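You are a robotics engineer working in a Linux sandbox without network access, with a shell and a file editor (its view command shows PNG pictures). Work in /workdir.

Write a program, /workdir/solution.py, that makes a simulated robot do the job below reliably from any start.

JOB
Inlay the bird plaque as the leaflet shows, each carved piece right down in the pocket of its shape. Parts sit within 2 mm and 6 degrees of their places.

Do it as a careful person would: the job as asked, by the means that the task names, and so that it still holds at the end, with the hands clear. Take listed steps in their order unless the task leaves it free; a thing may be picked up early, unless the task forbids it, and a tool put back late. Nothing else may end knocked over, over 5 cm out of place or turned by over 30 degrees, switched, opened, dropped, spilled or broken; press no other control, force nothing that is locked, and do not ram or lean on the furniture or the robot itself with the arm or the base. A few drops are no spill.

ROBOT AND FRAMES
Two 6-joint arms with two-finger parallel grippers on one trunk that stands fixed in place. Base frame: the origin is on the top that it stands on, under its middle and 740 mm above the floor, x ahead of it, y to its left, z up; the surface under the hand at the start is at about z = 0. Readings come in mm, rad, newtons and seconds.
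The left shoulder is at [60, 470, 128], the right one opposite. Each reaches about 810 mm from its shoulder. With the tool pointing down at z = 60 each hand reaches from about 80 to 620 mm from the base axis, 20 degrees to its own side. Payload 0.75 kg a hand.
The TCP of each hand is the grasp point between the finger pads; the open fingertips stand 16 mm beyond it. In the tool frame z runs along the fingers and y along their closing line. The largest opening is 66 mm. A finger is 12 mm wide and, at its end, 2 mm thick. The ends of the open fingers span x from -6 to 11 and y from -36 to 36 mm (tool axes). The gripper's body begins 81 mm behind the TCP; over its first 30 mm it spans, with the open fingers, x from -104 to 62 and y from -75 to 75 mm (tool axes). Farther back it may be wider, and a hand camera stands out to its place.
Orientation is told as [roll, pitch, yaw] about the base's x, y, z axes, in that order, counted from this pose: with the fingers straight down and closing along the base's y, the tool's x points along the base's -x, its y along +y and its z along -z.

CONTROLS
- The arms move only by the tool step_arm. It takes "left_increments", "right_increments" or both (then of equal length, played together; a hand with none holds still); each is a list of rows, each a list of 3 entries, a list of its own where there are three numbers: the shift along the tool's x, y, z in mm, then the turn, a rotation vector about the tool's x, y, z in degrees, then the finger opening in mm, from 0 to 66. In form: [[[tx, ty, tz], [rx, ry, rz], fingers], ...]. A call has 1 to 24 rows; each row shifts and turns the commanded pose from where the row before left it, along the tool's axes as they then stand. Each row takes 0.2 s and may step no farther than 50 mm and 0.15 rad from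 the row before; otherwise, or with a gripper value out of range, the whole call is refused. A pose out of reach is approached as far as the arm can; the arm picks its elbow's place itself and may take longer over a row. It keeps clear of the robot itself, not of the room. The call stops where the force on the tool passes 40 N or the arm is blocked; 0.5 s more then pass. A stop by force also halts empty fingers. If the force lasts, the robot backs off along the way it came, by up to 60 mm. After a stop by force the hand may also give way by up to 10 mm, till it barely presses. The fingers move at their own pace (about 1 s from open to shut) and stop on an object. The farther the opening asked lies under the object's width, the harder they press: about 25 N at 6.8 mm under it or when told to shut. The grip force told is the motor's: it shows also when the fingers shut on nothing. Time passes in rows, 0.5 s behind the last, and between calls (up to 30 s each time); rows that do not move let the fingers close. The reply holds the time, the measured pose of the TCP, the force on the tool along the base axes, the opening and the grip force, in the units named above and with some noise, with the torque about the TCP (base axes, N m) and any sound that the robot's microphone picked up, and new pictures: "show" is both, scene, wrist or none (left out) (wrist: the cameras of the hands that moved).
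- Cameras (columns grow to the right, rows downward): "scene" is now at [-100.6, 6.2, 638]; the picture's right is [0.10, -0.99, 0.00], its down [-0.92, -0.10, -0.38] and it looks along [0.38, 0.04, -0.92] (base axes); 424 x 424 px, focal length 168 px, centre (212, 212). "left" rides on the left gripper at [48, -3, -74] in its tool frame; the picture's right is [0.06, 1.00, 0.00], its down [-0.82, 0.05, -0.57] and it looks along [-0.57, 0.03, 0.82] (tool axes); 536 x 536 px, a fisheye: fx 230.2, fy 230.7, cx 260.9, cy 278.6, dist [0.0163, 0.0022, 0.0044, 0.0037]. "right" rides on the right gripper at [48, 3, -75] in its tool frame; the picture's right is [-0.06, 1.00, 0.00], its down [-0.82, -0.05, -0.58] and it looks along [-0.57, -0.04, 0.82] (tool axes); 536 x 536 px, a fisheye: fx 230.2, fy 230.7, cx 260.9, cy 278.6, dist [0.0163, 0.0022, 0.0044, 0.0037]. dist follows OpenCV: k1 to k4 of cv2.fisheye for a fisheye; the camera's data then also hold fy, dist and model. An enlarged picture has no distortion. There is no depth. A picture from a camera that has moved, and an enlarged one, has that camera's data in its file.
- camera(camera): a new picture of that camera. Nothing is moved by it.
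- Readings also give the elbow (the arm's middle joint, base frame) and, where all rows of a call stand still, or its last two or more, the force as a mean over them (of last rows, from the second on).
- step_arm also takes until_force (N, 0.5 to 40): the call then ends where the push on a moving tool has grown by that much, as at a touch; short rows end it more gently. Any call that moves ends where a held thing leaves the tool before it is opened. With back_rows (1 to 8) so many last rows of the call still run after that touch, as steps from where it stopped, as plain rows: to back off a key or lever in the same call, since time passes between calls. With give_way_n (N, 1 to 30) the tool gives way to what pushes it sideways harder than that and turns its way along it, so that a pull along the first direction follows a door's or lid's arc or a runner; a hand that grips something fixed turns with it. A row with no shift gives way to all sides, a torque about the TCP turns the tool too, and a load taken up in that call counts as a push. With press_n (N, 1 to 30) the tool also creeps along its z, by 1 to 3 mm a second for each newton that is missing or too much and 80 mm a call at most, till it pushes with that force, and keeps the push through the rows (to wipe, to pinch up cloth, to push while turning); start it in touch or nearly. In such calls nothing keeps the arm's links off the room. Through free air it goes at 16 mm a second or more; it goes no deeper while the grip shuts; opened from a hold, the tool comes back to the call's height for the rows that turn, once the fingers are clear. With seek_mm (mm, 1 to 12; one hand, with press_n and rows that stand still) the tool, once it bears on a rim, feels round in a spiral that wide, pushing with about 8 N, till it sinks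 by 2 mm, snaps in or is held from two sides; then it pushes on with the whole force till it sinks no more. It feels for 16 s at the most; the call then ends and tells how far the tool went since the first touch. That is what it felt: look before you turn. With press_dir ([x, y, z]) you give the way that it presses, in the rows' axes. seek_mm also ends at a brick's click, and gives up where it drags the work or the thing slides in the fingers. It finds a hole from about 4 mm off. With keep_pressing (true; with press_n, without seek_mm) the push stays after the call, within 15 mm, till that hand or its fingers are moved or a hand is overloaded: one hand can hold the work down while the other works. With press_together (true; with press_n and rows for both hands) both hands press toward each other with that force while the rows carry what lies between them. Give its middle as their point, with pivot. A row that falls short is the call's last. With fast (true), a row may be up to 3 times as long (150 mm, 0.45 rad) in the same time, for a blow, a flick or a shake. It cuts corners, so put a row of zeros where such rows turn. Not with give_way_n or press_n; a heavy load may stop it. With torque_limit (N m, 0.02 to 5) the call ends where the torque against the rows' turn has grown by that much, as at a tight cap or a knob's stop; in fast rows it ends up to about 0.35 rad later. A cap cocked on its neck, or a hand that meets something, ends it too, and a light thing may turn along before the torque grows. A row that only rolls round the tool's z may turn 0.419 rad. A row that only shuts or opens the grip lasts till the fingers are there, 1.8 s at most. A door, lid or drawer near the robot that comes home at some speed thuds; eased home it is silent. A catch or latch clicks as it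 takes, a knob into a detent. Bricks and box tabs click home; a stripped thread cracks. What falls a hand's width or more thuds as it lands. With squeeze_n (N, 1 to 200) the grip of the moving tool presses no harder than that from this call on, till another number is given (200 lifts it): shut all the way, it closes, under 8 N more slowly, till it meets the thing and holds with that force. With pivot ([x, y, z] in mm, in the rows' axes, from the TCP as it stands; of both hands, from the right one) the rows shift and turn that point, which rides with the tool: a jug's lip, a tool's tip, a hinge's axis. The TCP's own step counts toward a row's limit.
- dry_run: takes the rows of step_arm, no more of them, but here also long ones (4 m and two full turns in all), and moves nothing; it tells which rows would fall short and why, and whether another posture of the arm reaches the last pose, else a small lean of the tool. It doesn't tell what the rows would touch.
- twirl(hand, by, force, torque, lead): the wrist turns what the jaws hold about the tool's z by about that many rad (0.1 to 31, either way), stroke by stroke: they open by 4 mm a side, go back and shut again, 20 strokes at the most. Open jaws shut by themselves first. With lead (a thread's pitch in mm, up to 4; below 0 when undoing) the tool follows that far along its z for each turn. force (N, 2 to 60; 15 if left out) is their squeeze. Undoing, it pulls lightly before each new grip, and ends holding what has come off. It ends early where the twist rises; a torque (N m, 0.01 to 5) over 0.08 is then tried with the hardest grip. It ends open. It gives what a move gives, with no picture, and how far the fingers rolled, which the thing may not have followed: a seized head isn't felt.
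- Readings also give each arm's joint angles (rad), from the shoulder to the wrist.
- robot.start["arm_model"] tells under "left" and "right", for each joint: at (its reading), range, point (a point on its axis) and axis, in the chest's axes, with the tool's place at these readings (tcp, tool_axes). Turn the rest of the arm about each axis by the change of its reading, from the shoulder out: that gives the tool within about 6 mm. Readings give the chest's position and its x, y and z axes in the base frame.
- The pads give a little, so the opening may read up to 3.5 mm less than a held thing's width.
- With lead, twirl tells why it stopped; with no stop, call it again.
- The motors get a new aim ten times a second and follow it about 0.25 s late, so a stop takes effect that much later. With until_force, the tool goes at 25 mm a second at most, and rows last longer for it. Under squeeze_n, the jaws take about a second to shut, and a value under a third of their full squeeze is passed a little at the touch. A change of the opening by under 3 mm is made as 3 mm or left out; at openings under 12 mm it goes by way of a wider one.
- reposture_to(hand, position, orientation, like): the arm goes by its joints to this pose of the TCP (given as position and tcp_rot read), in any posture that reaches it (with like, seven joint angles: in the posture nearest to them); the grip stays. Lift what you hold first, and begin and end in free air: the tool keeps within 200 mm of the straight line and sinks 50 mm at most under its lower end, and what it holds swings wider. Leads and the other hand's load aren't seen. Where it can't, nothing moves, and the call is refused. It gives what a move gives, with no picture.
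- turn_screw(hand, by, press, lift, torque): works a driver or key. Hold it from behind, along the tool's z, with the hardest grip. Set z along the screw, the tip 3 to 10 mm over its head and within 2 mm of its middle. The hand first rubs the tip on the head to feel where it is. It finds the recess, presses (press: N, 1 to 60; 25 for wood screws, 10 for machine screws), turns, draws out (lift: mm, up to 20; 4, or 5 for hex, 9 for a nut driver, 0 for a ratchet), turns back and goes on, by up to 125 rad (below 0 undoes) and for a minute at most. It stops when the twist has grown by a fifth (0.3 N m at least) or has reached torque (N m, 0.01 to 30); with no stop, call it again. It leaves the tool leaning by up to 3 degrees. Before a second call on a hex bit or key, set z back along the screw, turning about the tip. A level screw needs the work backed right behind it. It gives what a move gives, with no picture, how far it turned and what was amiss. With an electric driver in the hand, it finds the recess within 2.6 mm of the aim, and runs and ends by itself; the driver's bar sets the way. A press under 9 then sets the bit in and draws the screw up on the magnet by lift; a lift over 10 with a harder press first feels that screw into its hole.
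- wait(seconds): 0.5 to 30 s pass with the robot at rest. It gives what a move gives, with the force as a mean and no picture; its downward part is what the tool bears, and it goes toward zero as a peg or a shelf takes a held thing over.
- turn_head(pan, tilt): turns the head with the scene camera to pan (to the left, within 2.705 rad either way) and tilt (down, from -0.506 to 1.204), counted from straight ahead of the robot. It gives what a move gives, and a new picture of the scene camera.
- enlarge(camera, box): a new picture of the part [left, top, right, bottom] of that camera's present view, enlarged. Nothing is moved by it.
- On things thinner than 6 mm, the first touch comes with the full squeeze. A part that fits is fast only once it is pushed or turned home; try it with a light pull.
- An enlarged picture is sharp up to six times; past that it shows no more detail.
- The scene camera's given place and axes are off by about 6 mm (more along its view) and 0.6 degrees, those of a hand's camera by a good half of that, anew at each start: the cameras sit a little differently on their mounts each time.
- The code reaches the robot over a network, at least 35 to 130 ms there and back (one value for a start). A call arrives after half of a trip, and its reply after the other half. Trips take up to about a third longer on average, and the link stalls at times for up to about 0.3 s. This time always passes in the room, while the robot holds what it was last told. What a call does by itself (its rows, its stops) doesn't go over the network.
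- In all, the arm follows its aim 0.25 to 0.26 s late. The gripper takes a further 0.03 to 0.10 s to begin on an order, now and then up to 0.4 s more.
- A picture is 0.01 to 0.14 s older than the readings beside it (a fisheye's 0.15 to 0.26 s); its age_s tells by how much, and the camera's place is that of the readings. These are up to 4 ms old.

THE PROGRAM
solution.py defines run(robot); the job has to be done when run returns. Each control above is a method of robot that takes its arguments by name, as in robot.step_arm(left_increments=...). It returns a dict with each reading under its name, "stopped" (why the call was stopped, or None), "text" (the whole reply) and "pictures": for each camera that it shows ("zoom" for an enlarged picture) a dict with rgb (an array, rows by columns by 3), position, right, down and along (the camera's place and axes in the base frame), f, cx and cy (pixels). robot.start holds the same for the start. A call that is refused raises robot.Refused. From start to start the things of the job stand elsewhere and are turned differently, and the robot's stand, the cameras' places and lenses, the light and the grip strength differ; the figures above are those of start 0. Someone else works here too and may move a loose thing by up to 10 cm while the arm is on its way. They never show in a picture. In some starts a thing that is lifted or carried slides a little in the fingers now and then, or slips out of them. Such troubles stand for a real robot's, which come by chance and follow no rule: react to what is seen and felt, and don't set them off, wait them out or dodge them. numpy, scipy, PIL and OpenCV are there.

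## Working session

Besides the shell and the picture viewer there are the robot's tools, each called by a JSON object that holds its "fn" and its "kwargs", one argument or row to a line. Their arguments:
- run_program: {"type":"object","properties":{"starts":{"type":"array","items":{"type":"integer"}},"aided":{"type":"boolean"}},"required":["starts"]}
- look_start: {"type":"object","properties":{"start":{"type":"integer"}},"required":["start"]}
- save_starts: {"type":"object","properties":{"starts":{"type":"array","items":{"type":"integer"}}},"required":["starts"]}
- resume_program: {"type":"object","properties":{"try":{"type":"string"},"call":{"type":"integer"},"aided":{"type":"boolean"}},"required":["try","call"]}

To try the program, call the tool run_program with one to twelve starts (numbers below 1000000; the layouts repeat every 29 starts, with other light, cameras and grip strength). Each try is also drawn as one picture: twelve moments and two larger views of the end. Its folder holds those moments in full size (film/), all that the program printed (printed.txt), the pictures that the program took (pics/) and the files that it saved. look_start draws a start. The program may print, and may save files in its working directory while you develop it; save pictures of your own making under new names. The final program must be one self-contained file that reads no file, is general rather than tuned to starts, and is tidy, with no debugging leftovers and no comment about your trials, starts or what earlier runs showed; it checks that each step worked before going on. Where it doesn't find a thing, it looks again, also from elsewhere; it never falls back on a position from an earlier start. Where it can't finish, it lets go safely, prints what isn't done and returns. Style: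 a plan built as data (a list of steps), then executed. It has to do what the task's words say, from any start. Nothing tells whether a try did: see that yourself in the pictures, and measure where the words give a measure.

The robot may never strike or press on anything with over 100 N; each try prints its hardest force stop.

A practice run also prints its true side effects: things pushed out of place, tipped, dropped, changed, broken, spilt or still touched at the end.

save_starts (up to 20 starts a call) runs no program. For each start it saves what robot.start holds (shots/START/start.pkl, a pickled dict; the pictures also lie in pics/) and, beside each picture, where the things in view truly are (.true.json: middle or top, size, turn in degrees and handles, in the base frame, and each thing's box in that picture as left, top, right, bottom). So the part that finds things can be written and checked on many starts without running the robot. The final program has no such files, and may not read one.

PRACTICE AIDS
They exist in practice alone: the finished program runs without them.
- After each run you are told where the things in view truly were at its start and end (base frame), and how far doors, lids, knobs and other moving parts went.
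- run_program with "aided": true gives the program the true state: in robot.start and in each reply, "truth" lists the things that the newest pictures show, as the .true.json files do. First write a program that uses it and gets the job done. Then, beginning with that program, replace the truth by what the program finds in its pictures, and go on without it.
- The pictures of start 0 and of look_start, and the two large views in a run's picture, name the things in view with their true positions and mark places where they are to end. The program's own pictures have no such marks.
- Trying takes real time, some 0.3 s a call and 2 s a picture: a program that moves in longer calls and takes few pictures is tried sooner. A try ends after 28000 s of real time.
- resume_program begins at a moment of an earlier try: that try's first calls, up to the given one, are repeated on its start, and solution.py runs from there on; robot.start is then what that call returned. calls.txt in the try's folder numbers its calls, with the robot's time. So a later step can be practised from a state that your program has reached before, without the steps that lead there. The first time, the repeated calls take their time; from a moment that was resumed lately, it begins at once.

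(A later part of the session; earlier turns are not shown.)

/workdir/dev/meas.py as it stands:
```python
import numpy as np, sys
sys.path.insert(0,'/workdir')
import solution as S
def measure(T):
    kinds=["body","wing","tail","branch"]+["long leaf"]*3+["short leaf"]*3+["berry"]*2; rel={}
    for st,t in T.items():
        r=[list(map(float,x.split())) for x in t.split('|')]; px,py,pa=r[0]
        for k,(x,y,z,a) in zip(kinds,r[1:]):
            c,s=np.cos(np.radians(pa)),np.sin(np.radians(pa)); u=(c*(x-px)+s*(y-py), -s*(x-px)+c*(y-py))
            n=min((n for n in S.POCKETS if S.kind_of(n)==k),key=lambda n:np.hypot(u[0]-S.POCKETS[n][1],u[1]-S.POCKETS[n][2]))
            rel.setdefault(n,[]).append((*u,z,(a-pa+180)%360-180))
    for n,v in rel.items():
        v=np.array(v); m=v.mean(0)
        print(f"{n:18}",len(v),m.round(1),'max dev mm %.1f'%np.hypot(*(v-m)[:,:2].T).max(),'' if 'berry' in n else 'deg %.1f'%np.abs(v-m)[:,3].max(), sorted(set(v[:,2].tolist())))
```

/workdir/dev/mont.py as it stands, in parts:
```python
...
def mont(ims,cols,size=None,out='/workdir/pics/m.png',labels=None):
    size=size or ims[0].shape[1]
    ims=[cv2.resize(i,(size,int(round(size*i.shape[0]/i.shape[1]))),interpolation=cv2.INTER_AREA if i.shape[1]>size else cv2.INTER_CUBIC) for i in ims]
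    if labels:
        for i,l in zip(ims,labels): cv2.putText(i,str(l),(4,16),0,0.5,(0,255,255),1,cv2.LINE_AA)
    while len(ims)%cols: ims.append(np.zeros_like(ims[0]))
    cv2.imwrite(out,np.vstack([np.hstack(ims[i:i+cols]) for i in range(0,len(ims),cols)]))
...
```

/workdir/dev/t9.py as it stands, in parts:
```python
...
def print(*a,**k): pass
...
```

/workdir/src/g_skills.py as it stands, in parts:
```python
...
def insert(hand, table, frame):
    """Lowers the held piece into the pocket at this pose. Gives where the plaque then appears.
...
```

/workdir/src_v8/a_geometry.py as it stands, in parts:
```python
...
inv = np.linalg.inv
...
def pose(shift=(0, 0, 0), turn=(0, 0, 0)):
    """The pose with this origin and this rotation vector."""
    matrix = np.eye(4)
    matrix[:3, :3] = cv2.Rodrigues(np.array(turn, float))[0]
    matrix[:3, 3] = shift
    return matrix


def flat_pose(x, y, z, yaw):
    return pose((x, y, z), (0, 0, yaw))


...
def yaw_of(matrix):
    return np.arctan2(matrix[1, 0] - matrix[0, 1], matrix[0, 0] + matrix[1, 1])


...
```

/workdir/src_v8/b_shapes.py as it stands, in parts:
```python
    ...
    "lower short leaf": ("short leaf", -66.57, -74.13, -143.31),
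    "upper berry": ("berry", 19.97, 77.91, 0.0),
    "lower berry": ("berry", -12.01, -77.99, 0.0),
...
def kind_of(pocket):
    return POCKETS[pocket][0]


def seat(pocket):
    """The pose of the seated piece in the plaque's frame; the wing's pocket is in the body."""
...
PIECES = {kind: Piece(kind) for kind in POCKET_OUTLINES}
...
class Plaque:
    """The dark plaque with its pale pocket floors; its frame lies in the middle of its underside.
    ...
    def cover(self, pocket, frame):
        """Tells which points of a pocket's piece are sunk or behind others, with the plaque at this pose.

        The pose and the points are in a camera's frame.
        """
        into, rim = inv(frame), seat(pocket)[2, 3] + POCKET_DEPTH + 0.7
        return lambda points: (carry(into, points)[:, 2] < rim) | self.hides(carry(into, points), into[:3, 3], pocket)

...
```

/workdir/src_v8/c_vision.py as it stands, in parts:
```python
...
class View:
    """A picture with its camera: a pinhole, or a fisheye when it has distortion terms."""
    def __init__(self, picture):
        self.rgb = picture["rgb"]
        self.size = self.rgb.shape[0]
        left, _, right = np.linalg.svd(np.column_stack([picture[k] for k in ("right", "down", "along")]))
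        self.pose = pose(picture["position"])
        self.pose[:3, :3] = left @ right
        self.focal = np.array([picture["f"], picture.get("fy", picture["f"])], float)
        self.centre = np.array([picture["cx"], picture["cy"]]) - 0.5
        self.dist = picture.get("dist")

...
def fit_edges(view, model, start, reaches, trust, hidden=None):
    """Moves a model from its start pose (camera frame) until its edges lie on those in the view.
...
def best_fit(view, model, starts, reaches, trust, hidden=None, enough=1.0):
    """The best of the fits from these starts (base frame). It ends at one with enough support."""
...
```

View /workdir/pics/ends.png

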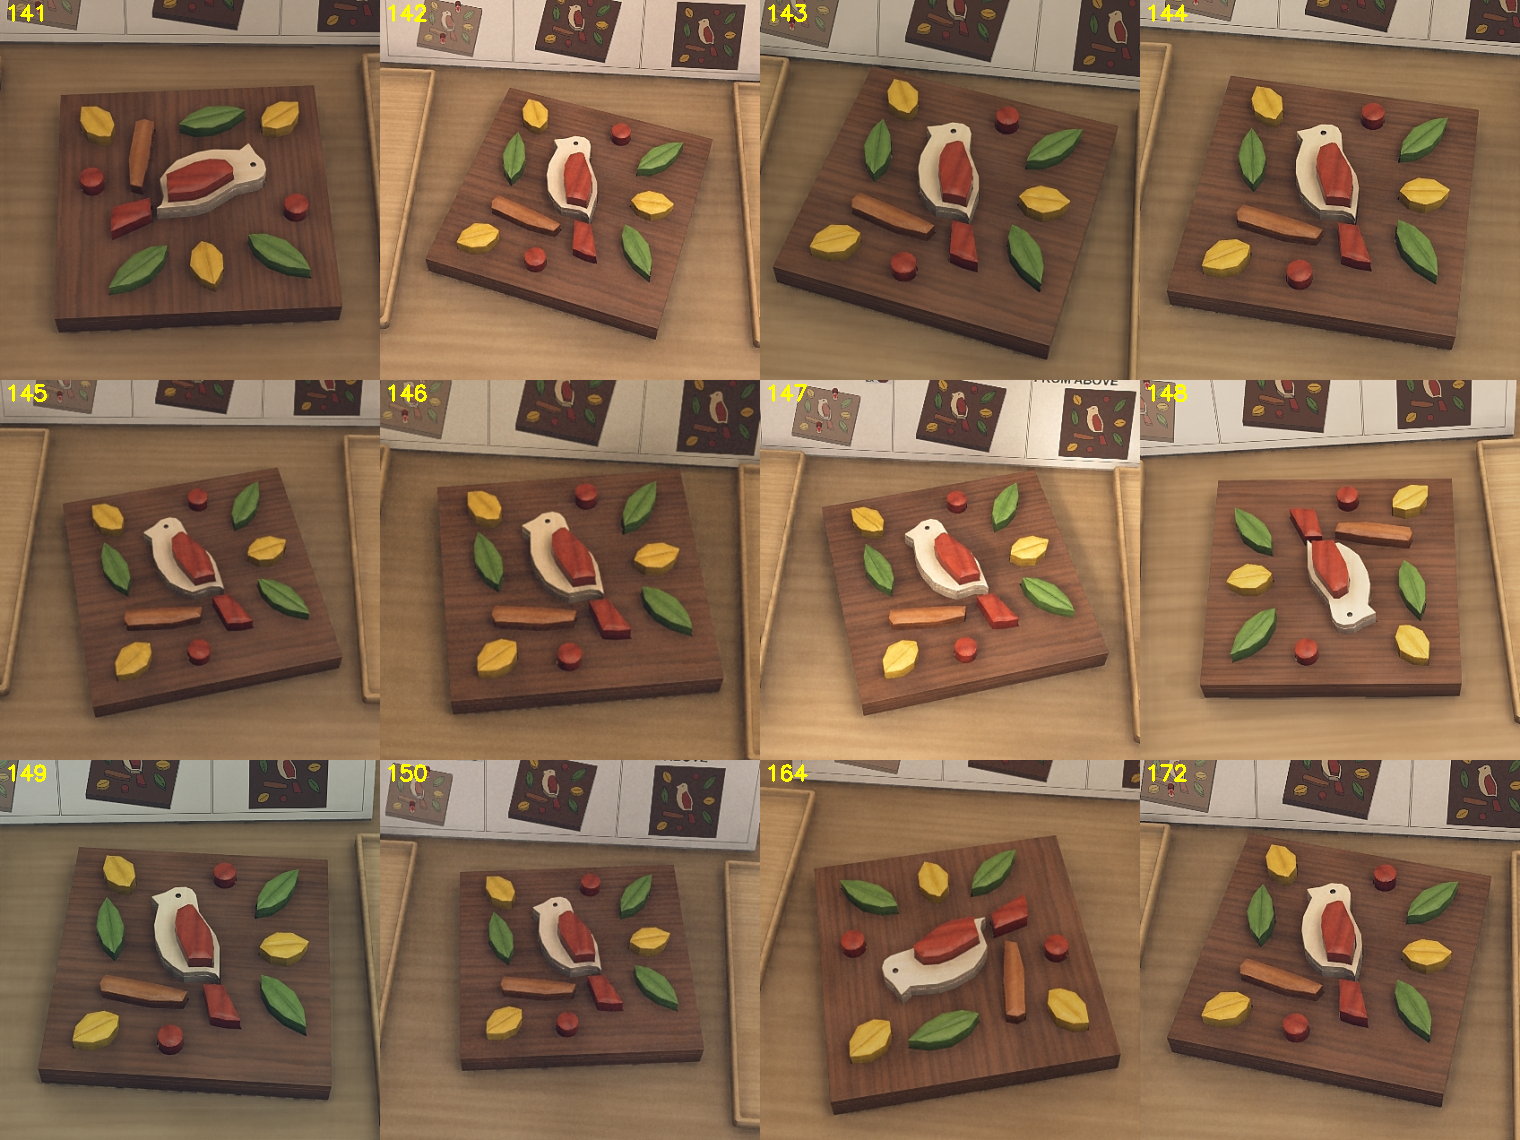

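View /workdir/runs/035_start150/film.png

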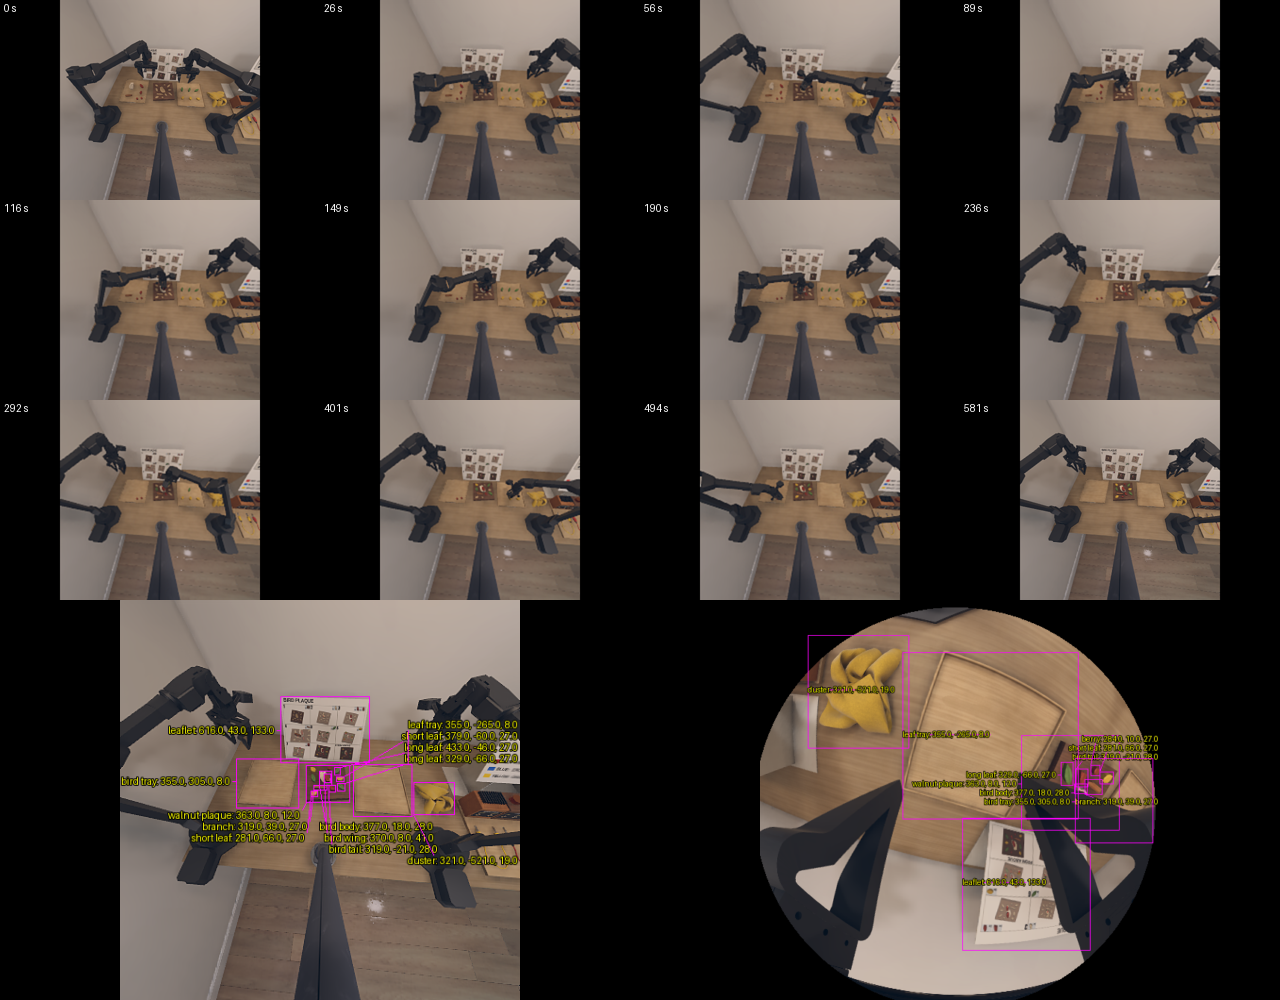

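```bash
cd /workdir && cat > dev/m35b.py <<'E'
import sys,json,glob,re,cv2,numpy as np
sys.path.insert(0,'/workdir'); import solution as S
np.set_printoptions(precision=1,suppress=True)
src=open('/workdir/dev/m35.py').read(); T=eval(src[src.index('{'):src.rindex('}')+1])
W={}
for st,t in T.items():
    r=[list(map(float,x.split())) for x in t.split('|')]; px,py,pa=r[0]; c,s=np.cos(np.radians(pa)),np.sin(np.radians(pa))
    f=lambda p:np.array([c*(p[0]-px)+s*(p[1]-py),-s*(p[0]-px)+c*(p[1]-py)])
    W[st]=f(r[2]),f(r[2])-f(r[1])
m=np.mean([w[0] for w in W.values()],0); mb=np.mean([w[1] for w in W.values()],0)
def load(f): return dict(json.load(open(f)),rgb=cv2.imread(f[:-5]+'.png')[...,::-1].copy())
for st,t in T.items():
    px,py,pa=map(float,t.split('|')[0].split())
    for f in sorted(glob.glob(f'/workdir/runs/035_start{st}/pics/*_zoom.json'),key=lambda p:-int(p.split('/')[-1].split('_')[0])):
        if json.load(open(f))['position'][2]>550: break
    v=S.View(load(f)); P=S.Plaque(); P.filled={n:S.seat(n) for n in S.POCKETS}
    starts=[S.flat_pose(px+a,py+b,0,np.radians(pa)) for a in (-12,-6,0,6,12) for b in (-12,-6,0,6,12)]
    fit=S.best_fit(v,P,starts,(6,3,1.5,1),(5,0.02)); out={}
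    for n in S.POCKETS:
        g=S.fit_edges(v,S.PIECES[S.kind_of(n)],fit.pose@S.seat(n),(2.5,1.5,1),(3,3,.01,.001,.001,.1),P.cover(n,fit.pose))
        off=S.inv(fit.pose@S.seat(n))@g.pose; out[n]=(np.hypot(*off[:2,3]),0 if 'berry' in n else abs(S.yaw_of(off))/S.DEG,g.support)
    print(st,'listed: wing off mean %.1f, against body %.1f'%(np.hypot(*(W[st][0]-m)),np.hypot(*(W[st][1]-mb))),'| picture: wing %.1f mm'%out['wing'][0],'upper berry %.1f mm'%out['upper berry'][0],'worst %.1f mm %.1f deg, least support %.2f'%(max(o[0] for o in out.values()),max(o[1] for o in out.values()),min(o[2] for o in out.values())))
E
python3 dev/m35b.py; grep -il "thud" runs/035_start*/calls.txt runs/035_start*/printed.txt; ls runs/035_start146/pics | wc -l; head -5 runs/035_start146/calls.txt | cut -c1-200
```

```text
141 listed: wing off mean 1.6, against body 0.9 | picture: wing 0.8 mm upper berry 0.4 mm worst 1.3 mm 0.7 deg, least support 0.89
142 listed: wing off mean 0.2, against body 0.7 | picture: wing 0.6 mm upper berry 0.5 mm worst 0.8 mm 0.8 deg, least support 0.76
143 listed: wing off mean 1.1, against body 1.1 | picture: wing 1.0 mm upper berry 0.4 mm worst 1.2 mm 0.8 deg, least support 0.83
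144 listed: wing off mean 0.3, against body 0.4 | picture: wing 1.1 mm upper berry 0.4 mm worst 1.1 mm 1.6 deg, least support 0.87
145 listed: wing off mean 0.2, against body 0.6 | picture: wing 0.8 mm upper berry 0.3 mm worst 0.9 mm 0.8 deg, least support 0.84
146 listed: wing off mean 1.2, against body 0.5 | picture: wing 0.6 mm upper berry 0.1 mm worst 0.9 mm 0.8 deg, least support 0.93
147 listed: wing off mean 0.4, against body 0.3 | picture: wing 0.4 mm upper berry 0.4 mm worst 1.2 mm 1.1 deg, least support 0.89
148 listed: wing off mean 2.2, against body 1.3 | picture: wing 1.0 mm upper berry 0.6 mm worst 1.0 mm 0.6 deg, least support 0.89
149 listed: wing off mean 0.7, against body 0.5 | picture: wing 0.6 mm upper berry 0.3 mm worst 1.1 mm 1.4 deg, least support 0.88
150 listed: wing off mean 0.9, against body 1.1 | picture: wing 0.5 mm upper berry 0.6 mm worst 0.9 mm 0.7 deg, least support 0.90
164 listed: wing off mean 0.5, against body 0.2 | picture: wing 0.9 mm upper berry 0.3 mm worst 0.9 mm 0.8 deg, least support 0.86
172 listed: wing off mean 0.2, against body 0.7 | picture: wing 0.5 mm upper berry 0.9 mm worst 1.0 mm 0.5 deg, least support 0.80
408
1 1.0 s step_arm
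2 3.6 s step_arm
3 4.6 s step_arm
4 7.2 s step_arm
5 7.3 s enlarge
```

```bash
cd /workdir && python3 - <<'E'
import glob,json,cv2,numpy as np,sys
sys.path.insert(0,'dev'); from mont import mont
fs=sorted((f for f in glob.glob('runs/035_start146/pics/*.json') if '/000_' not in f),key=lambda p:int(p.split('/')[-1].split('_')[0]))
sc=[i for i,f in enumerate(fs) if json.load(open(f))['position'][2]>550]
print([fs[i].split('/')[-1] for i in sc])
i=sc[6]
sel=fs[i-9:i+3]
mont([cv2.imread(f[:-5]+'.png') for f in sel],4,380,labels=[f.split('/')[-1] for f in sel])
E
```

```text
['006_zoom.json', '007_zoom.json', '008_zoom.json', '248_zoom.json', '249_zoom.json', '250_zoom.json', '578_zoom.json', '579_zoom.json', '580_zoom.json', '709_zoom.json', '710_zoom.json', '711_zoom.json', '712_zoom.json']
```

View /workdir/pics/m.png

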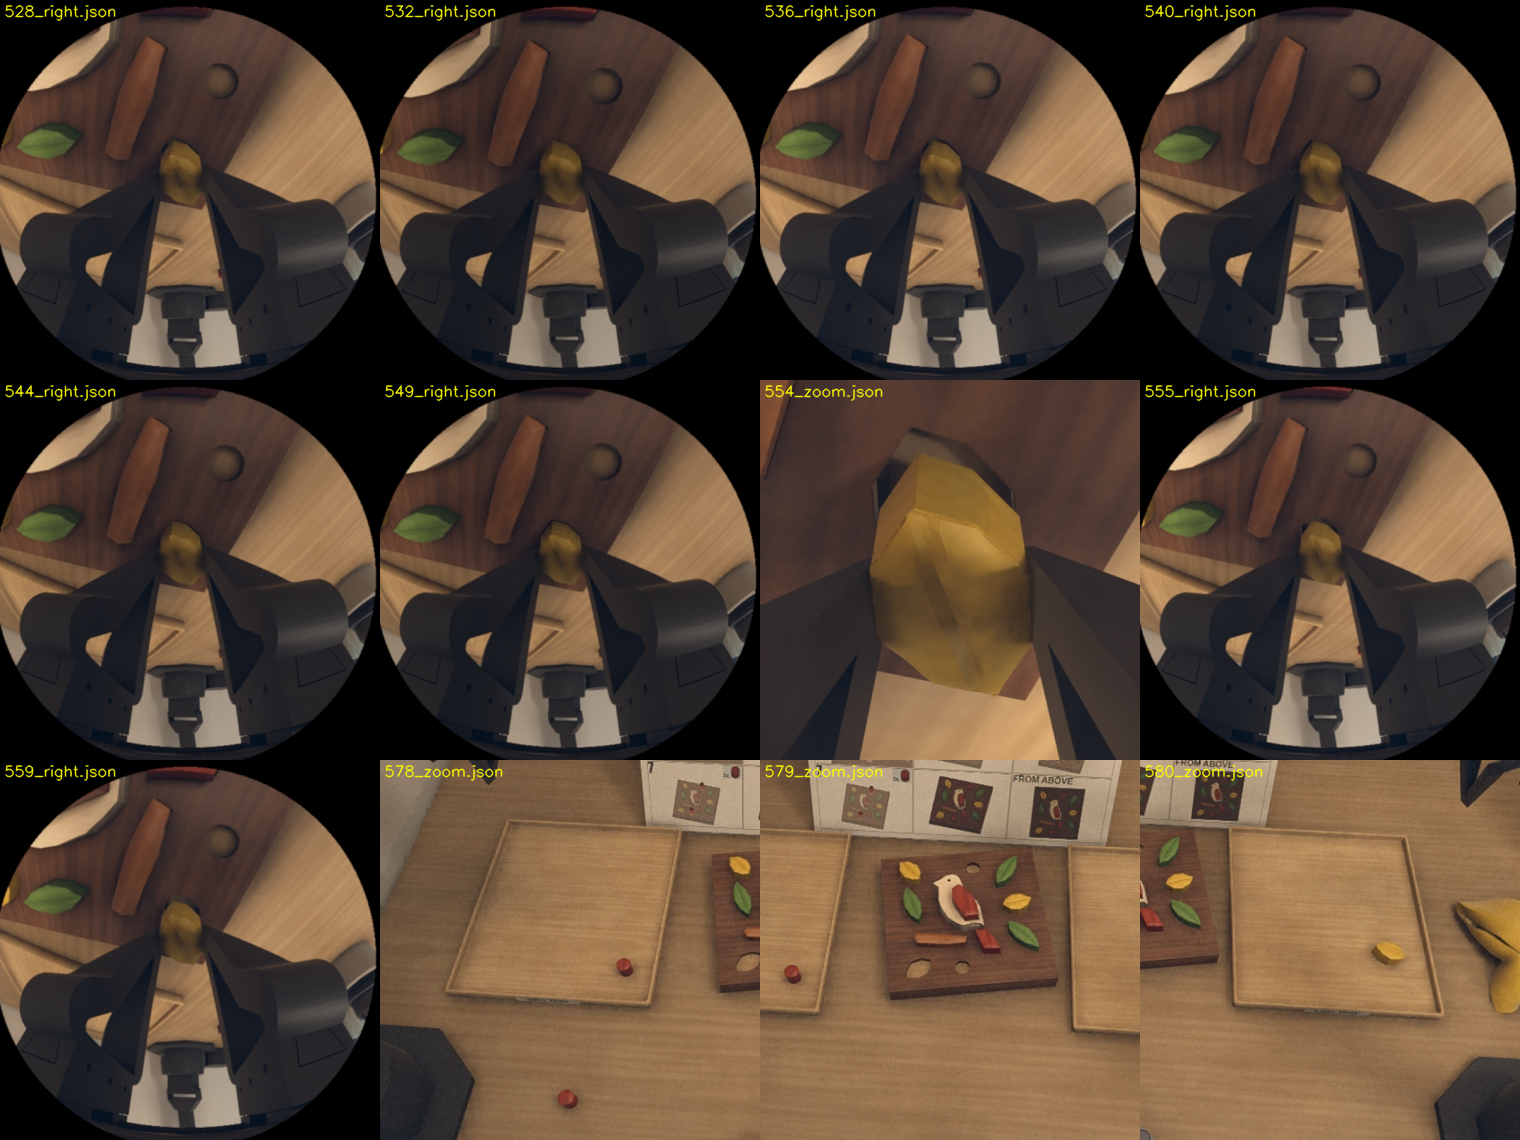

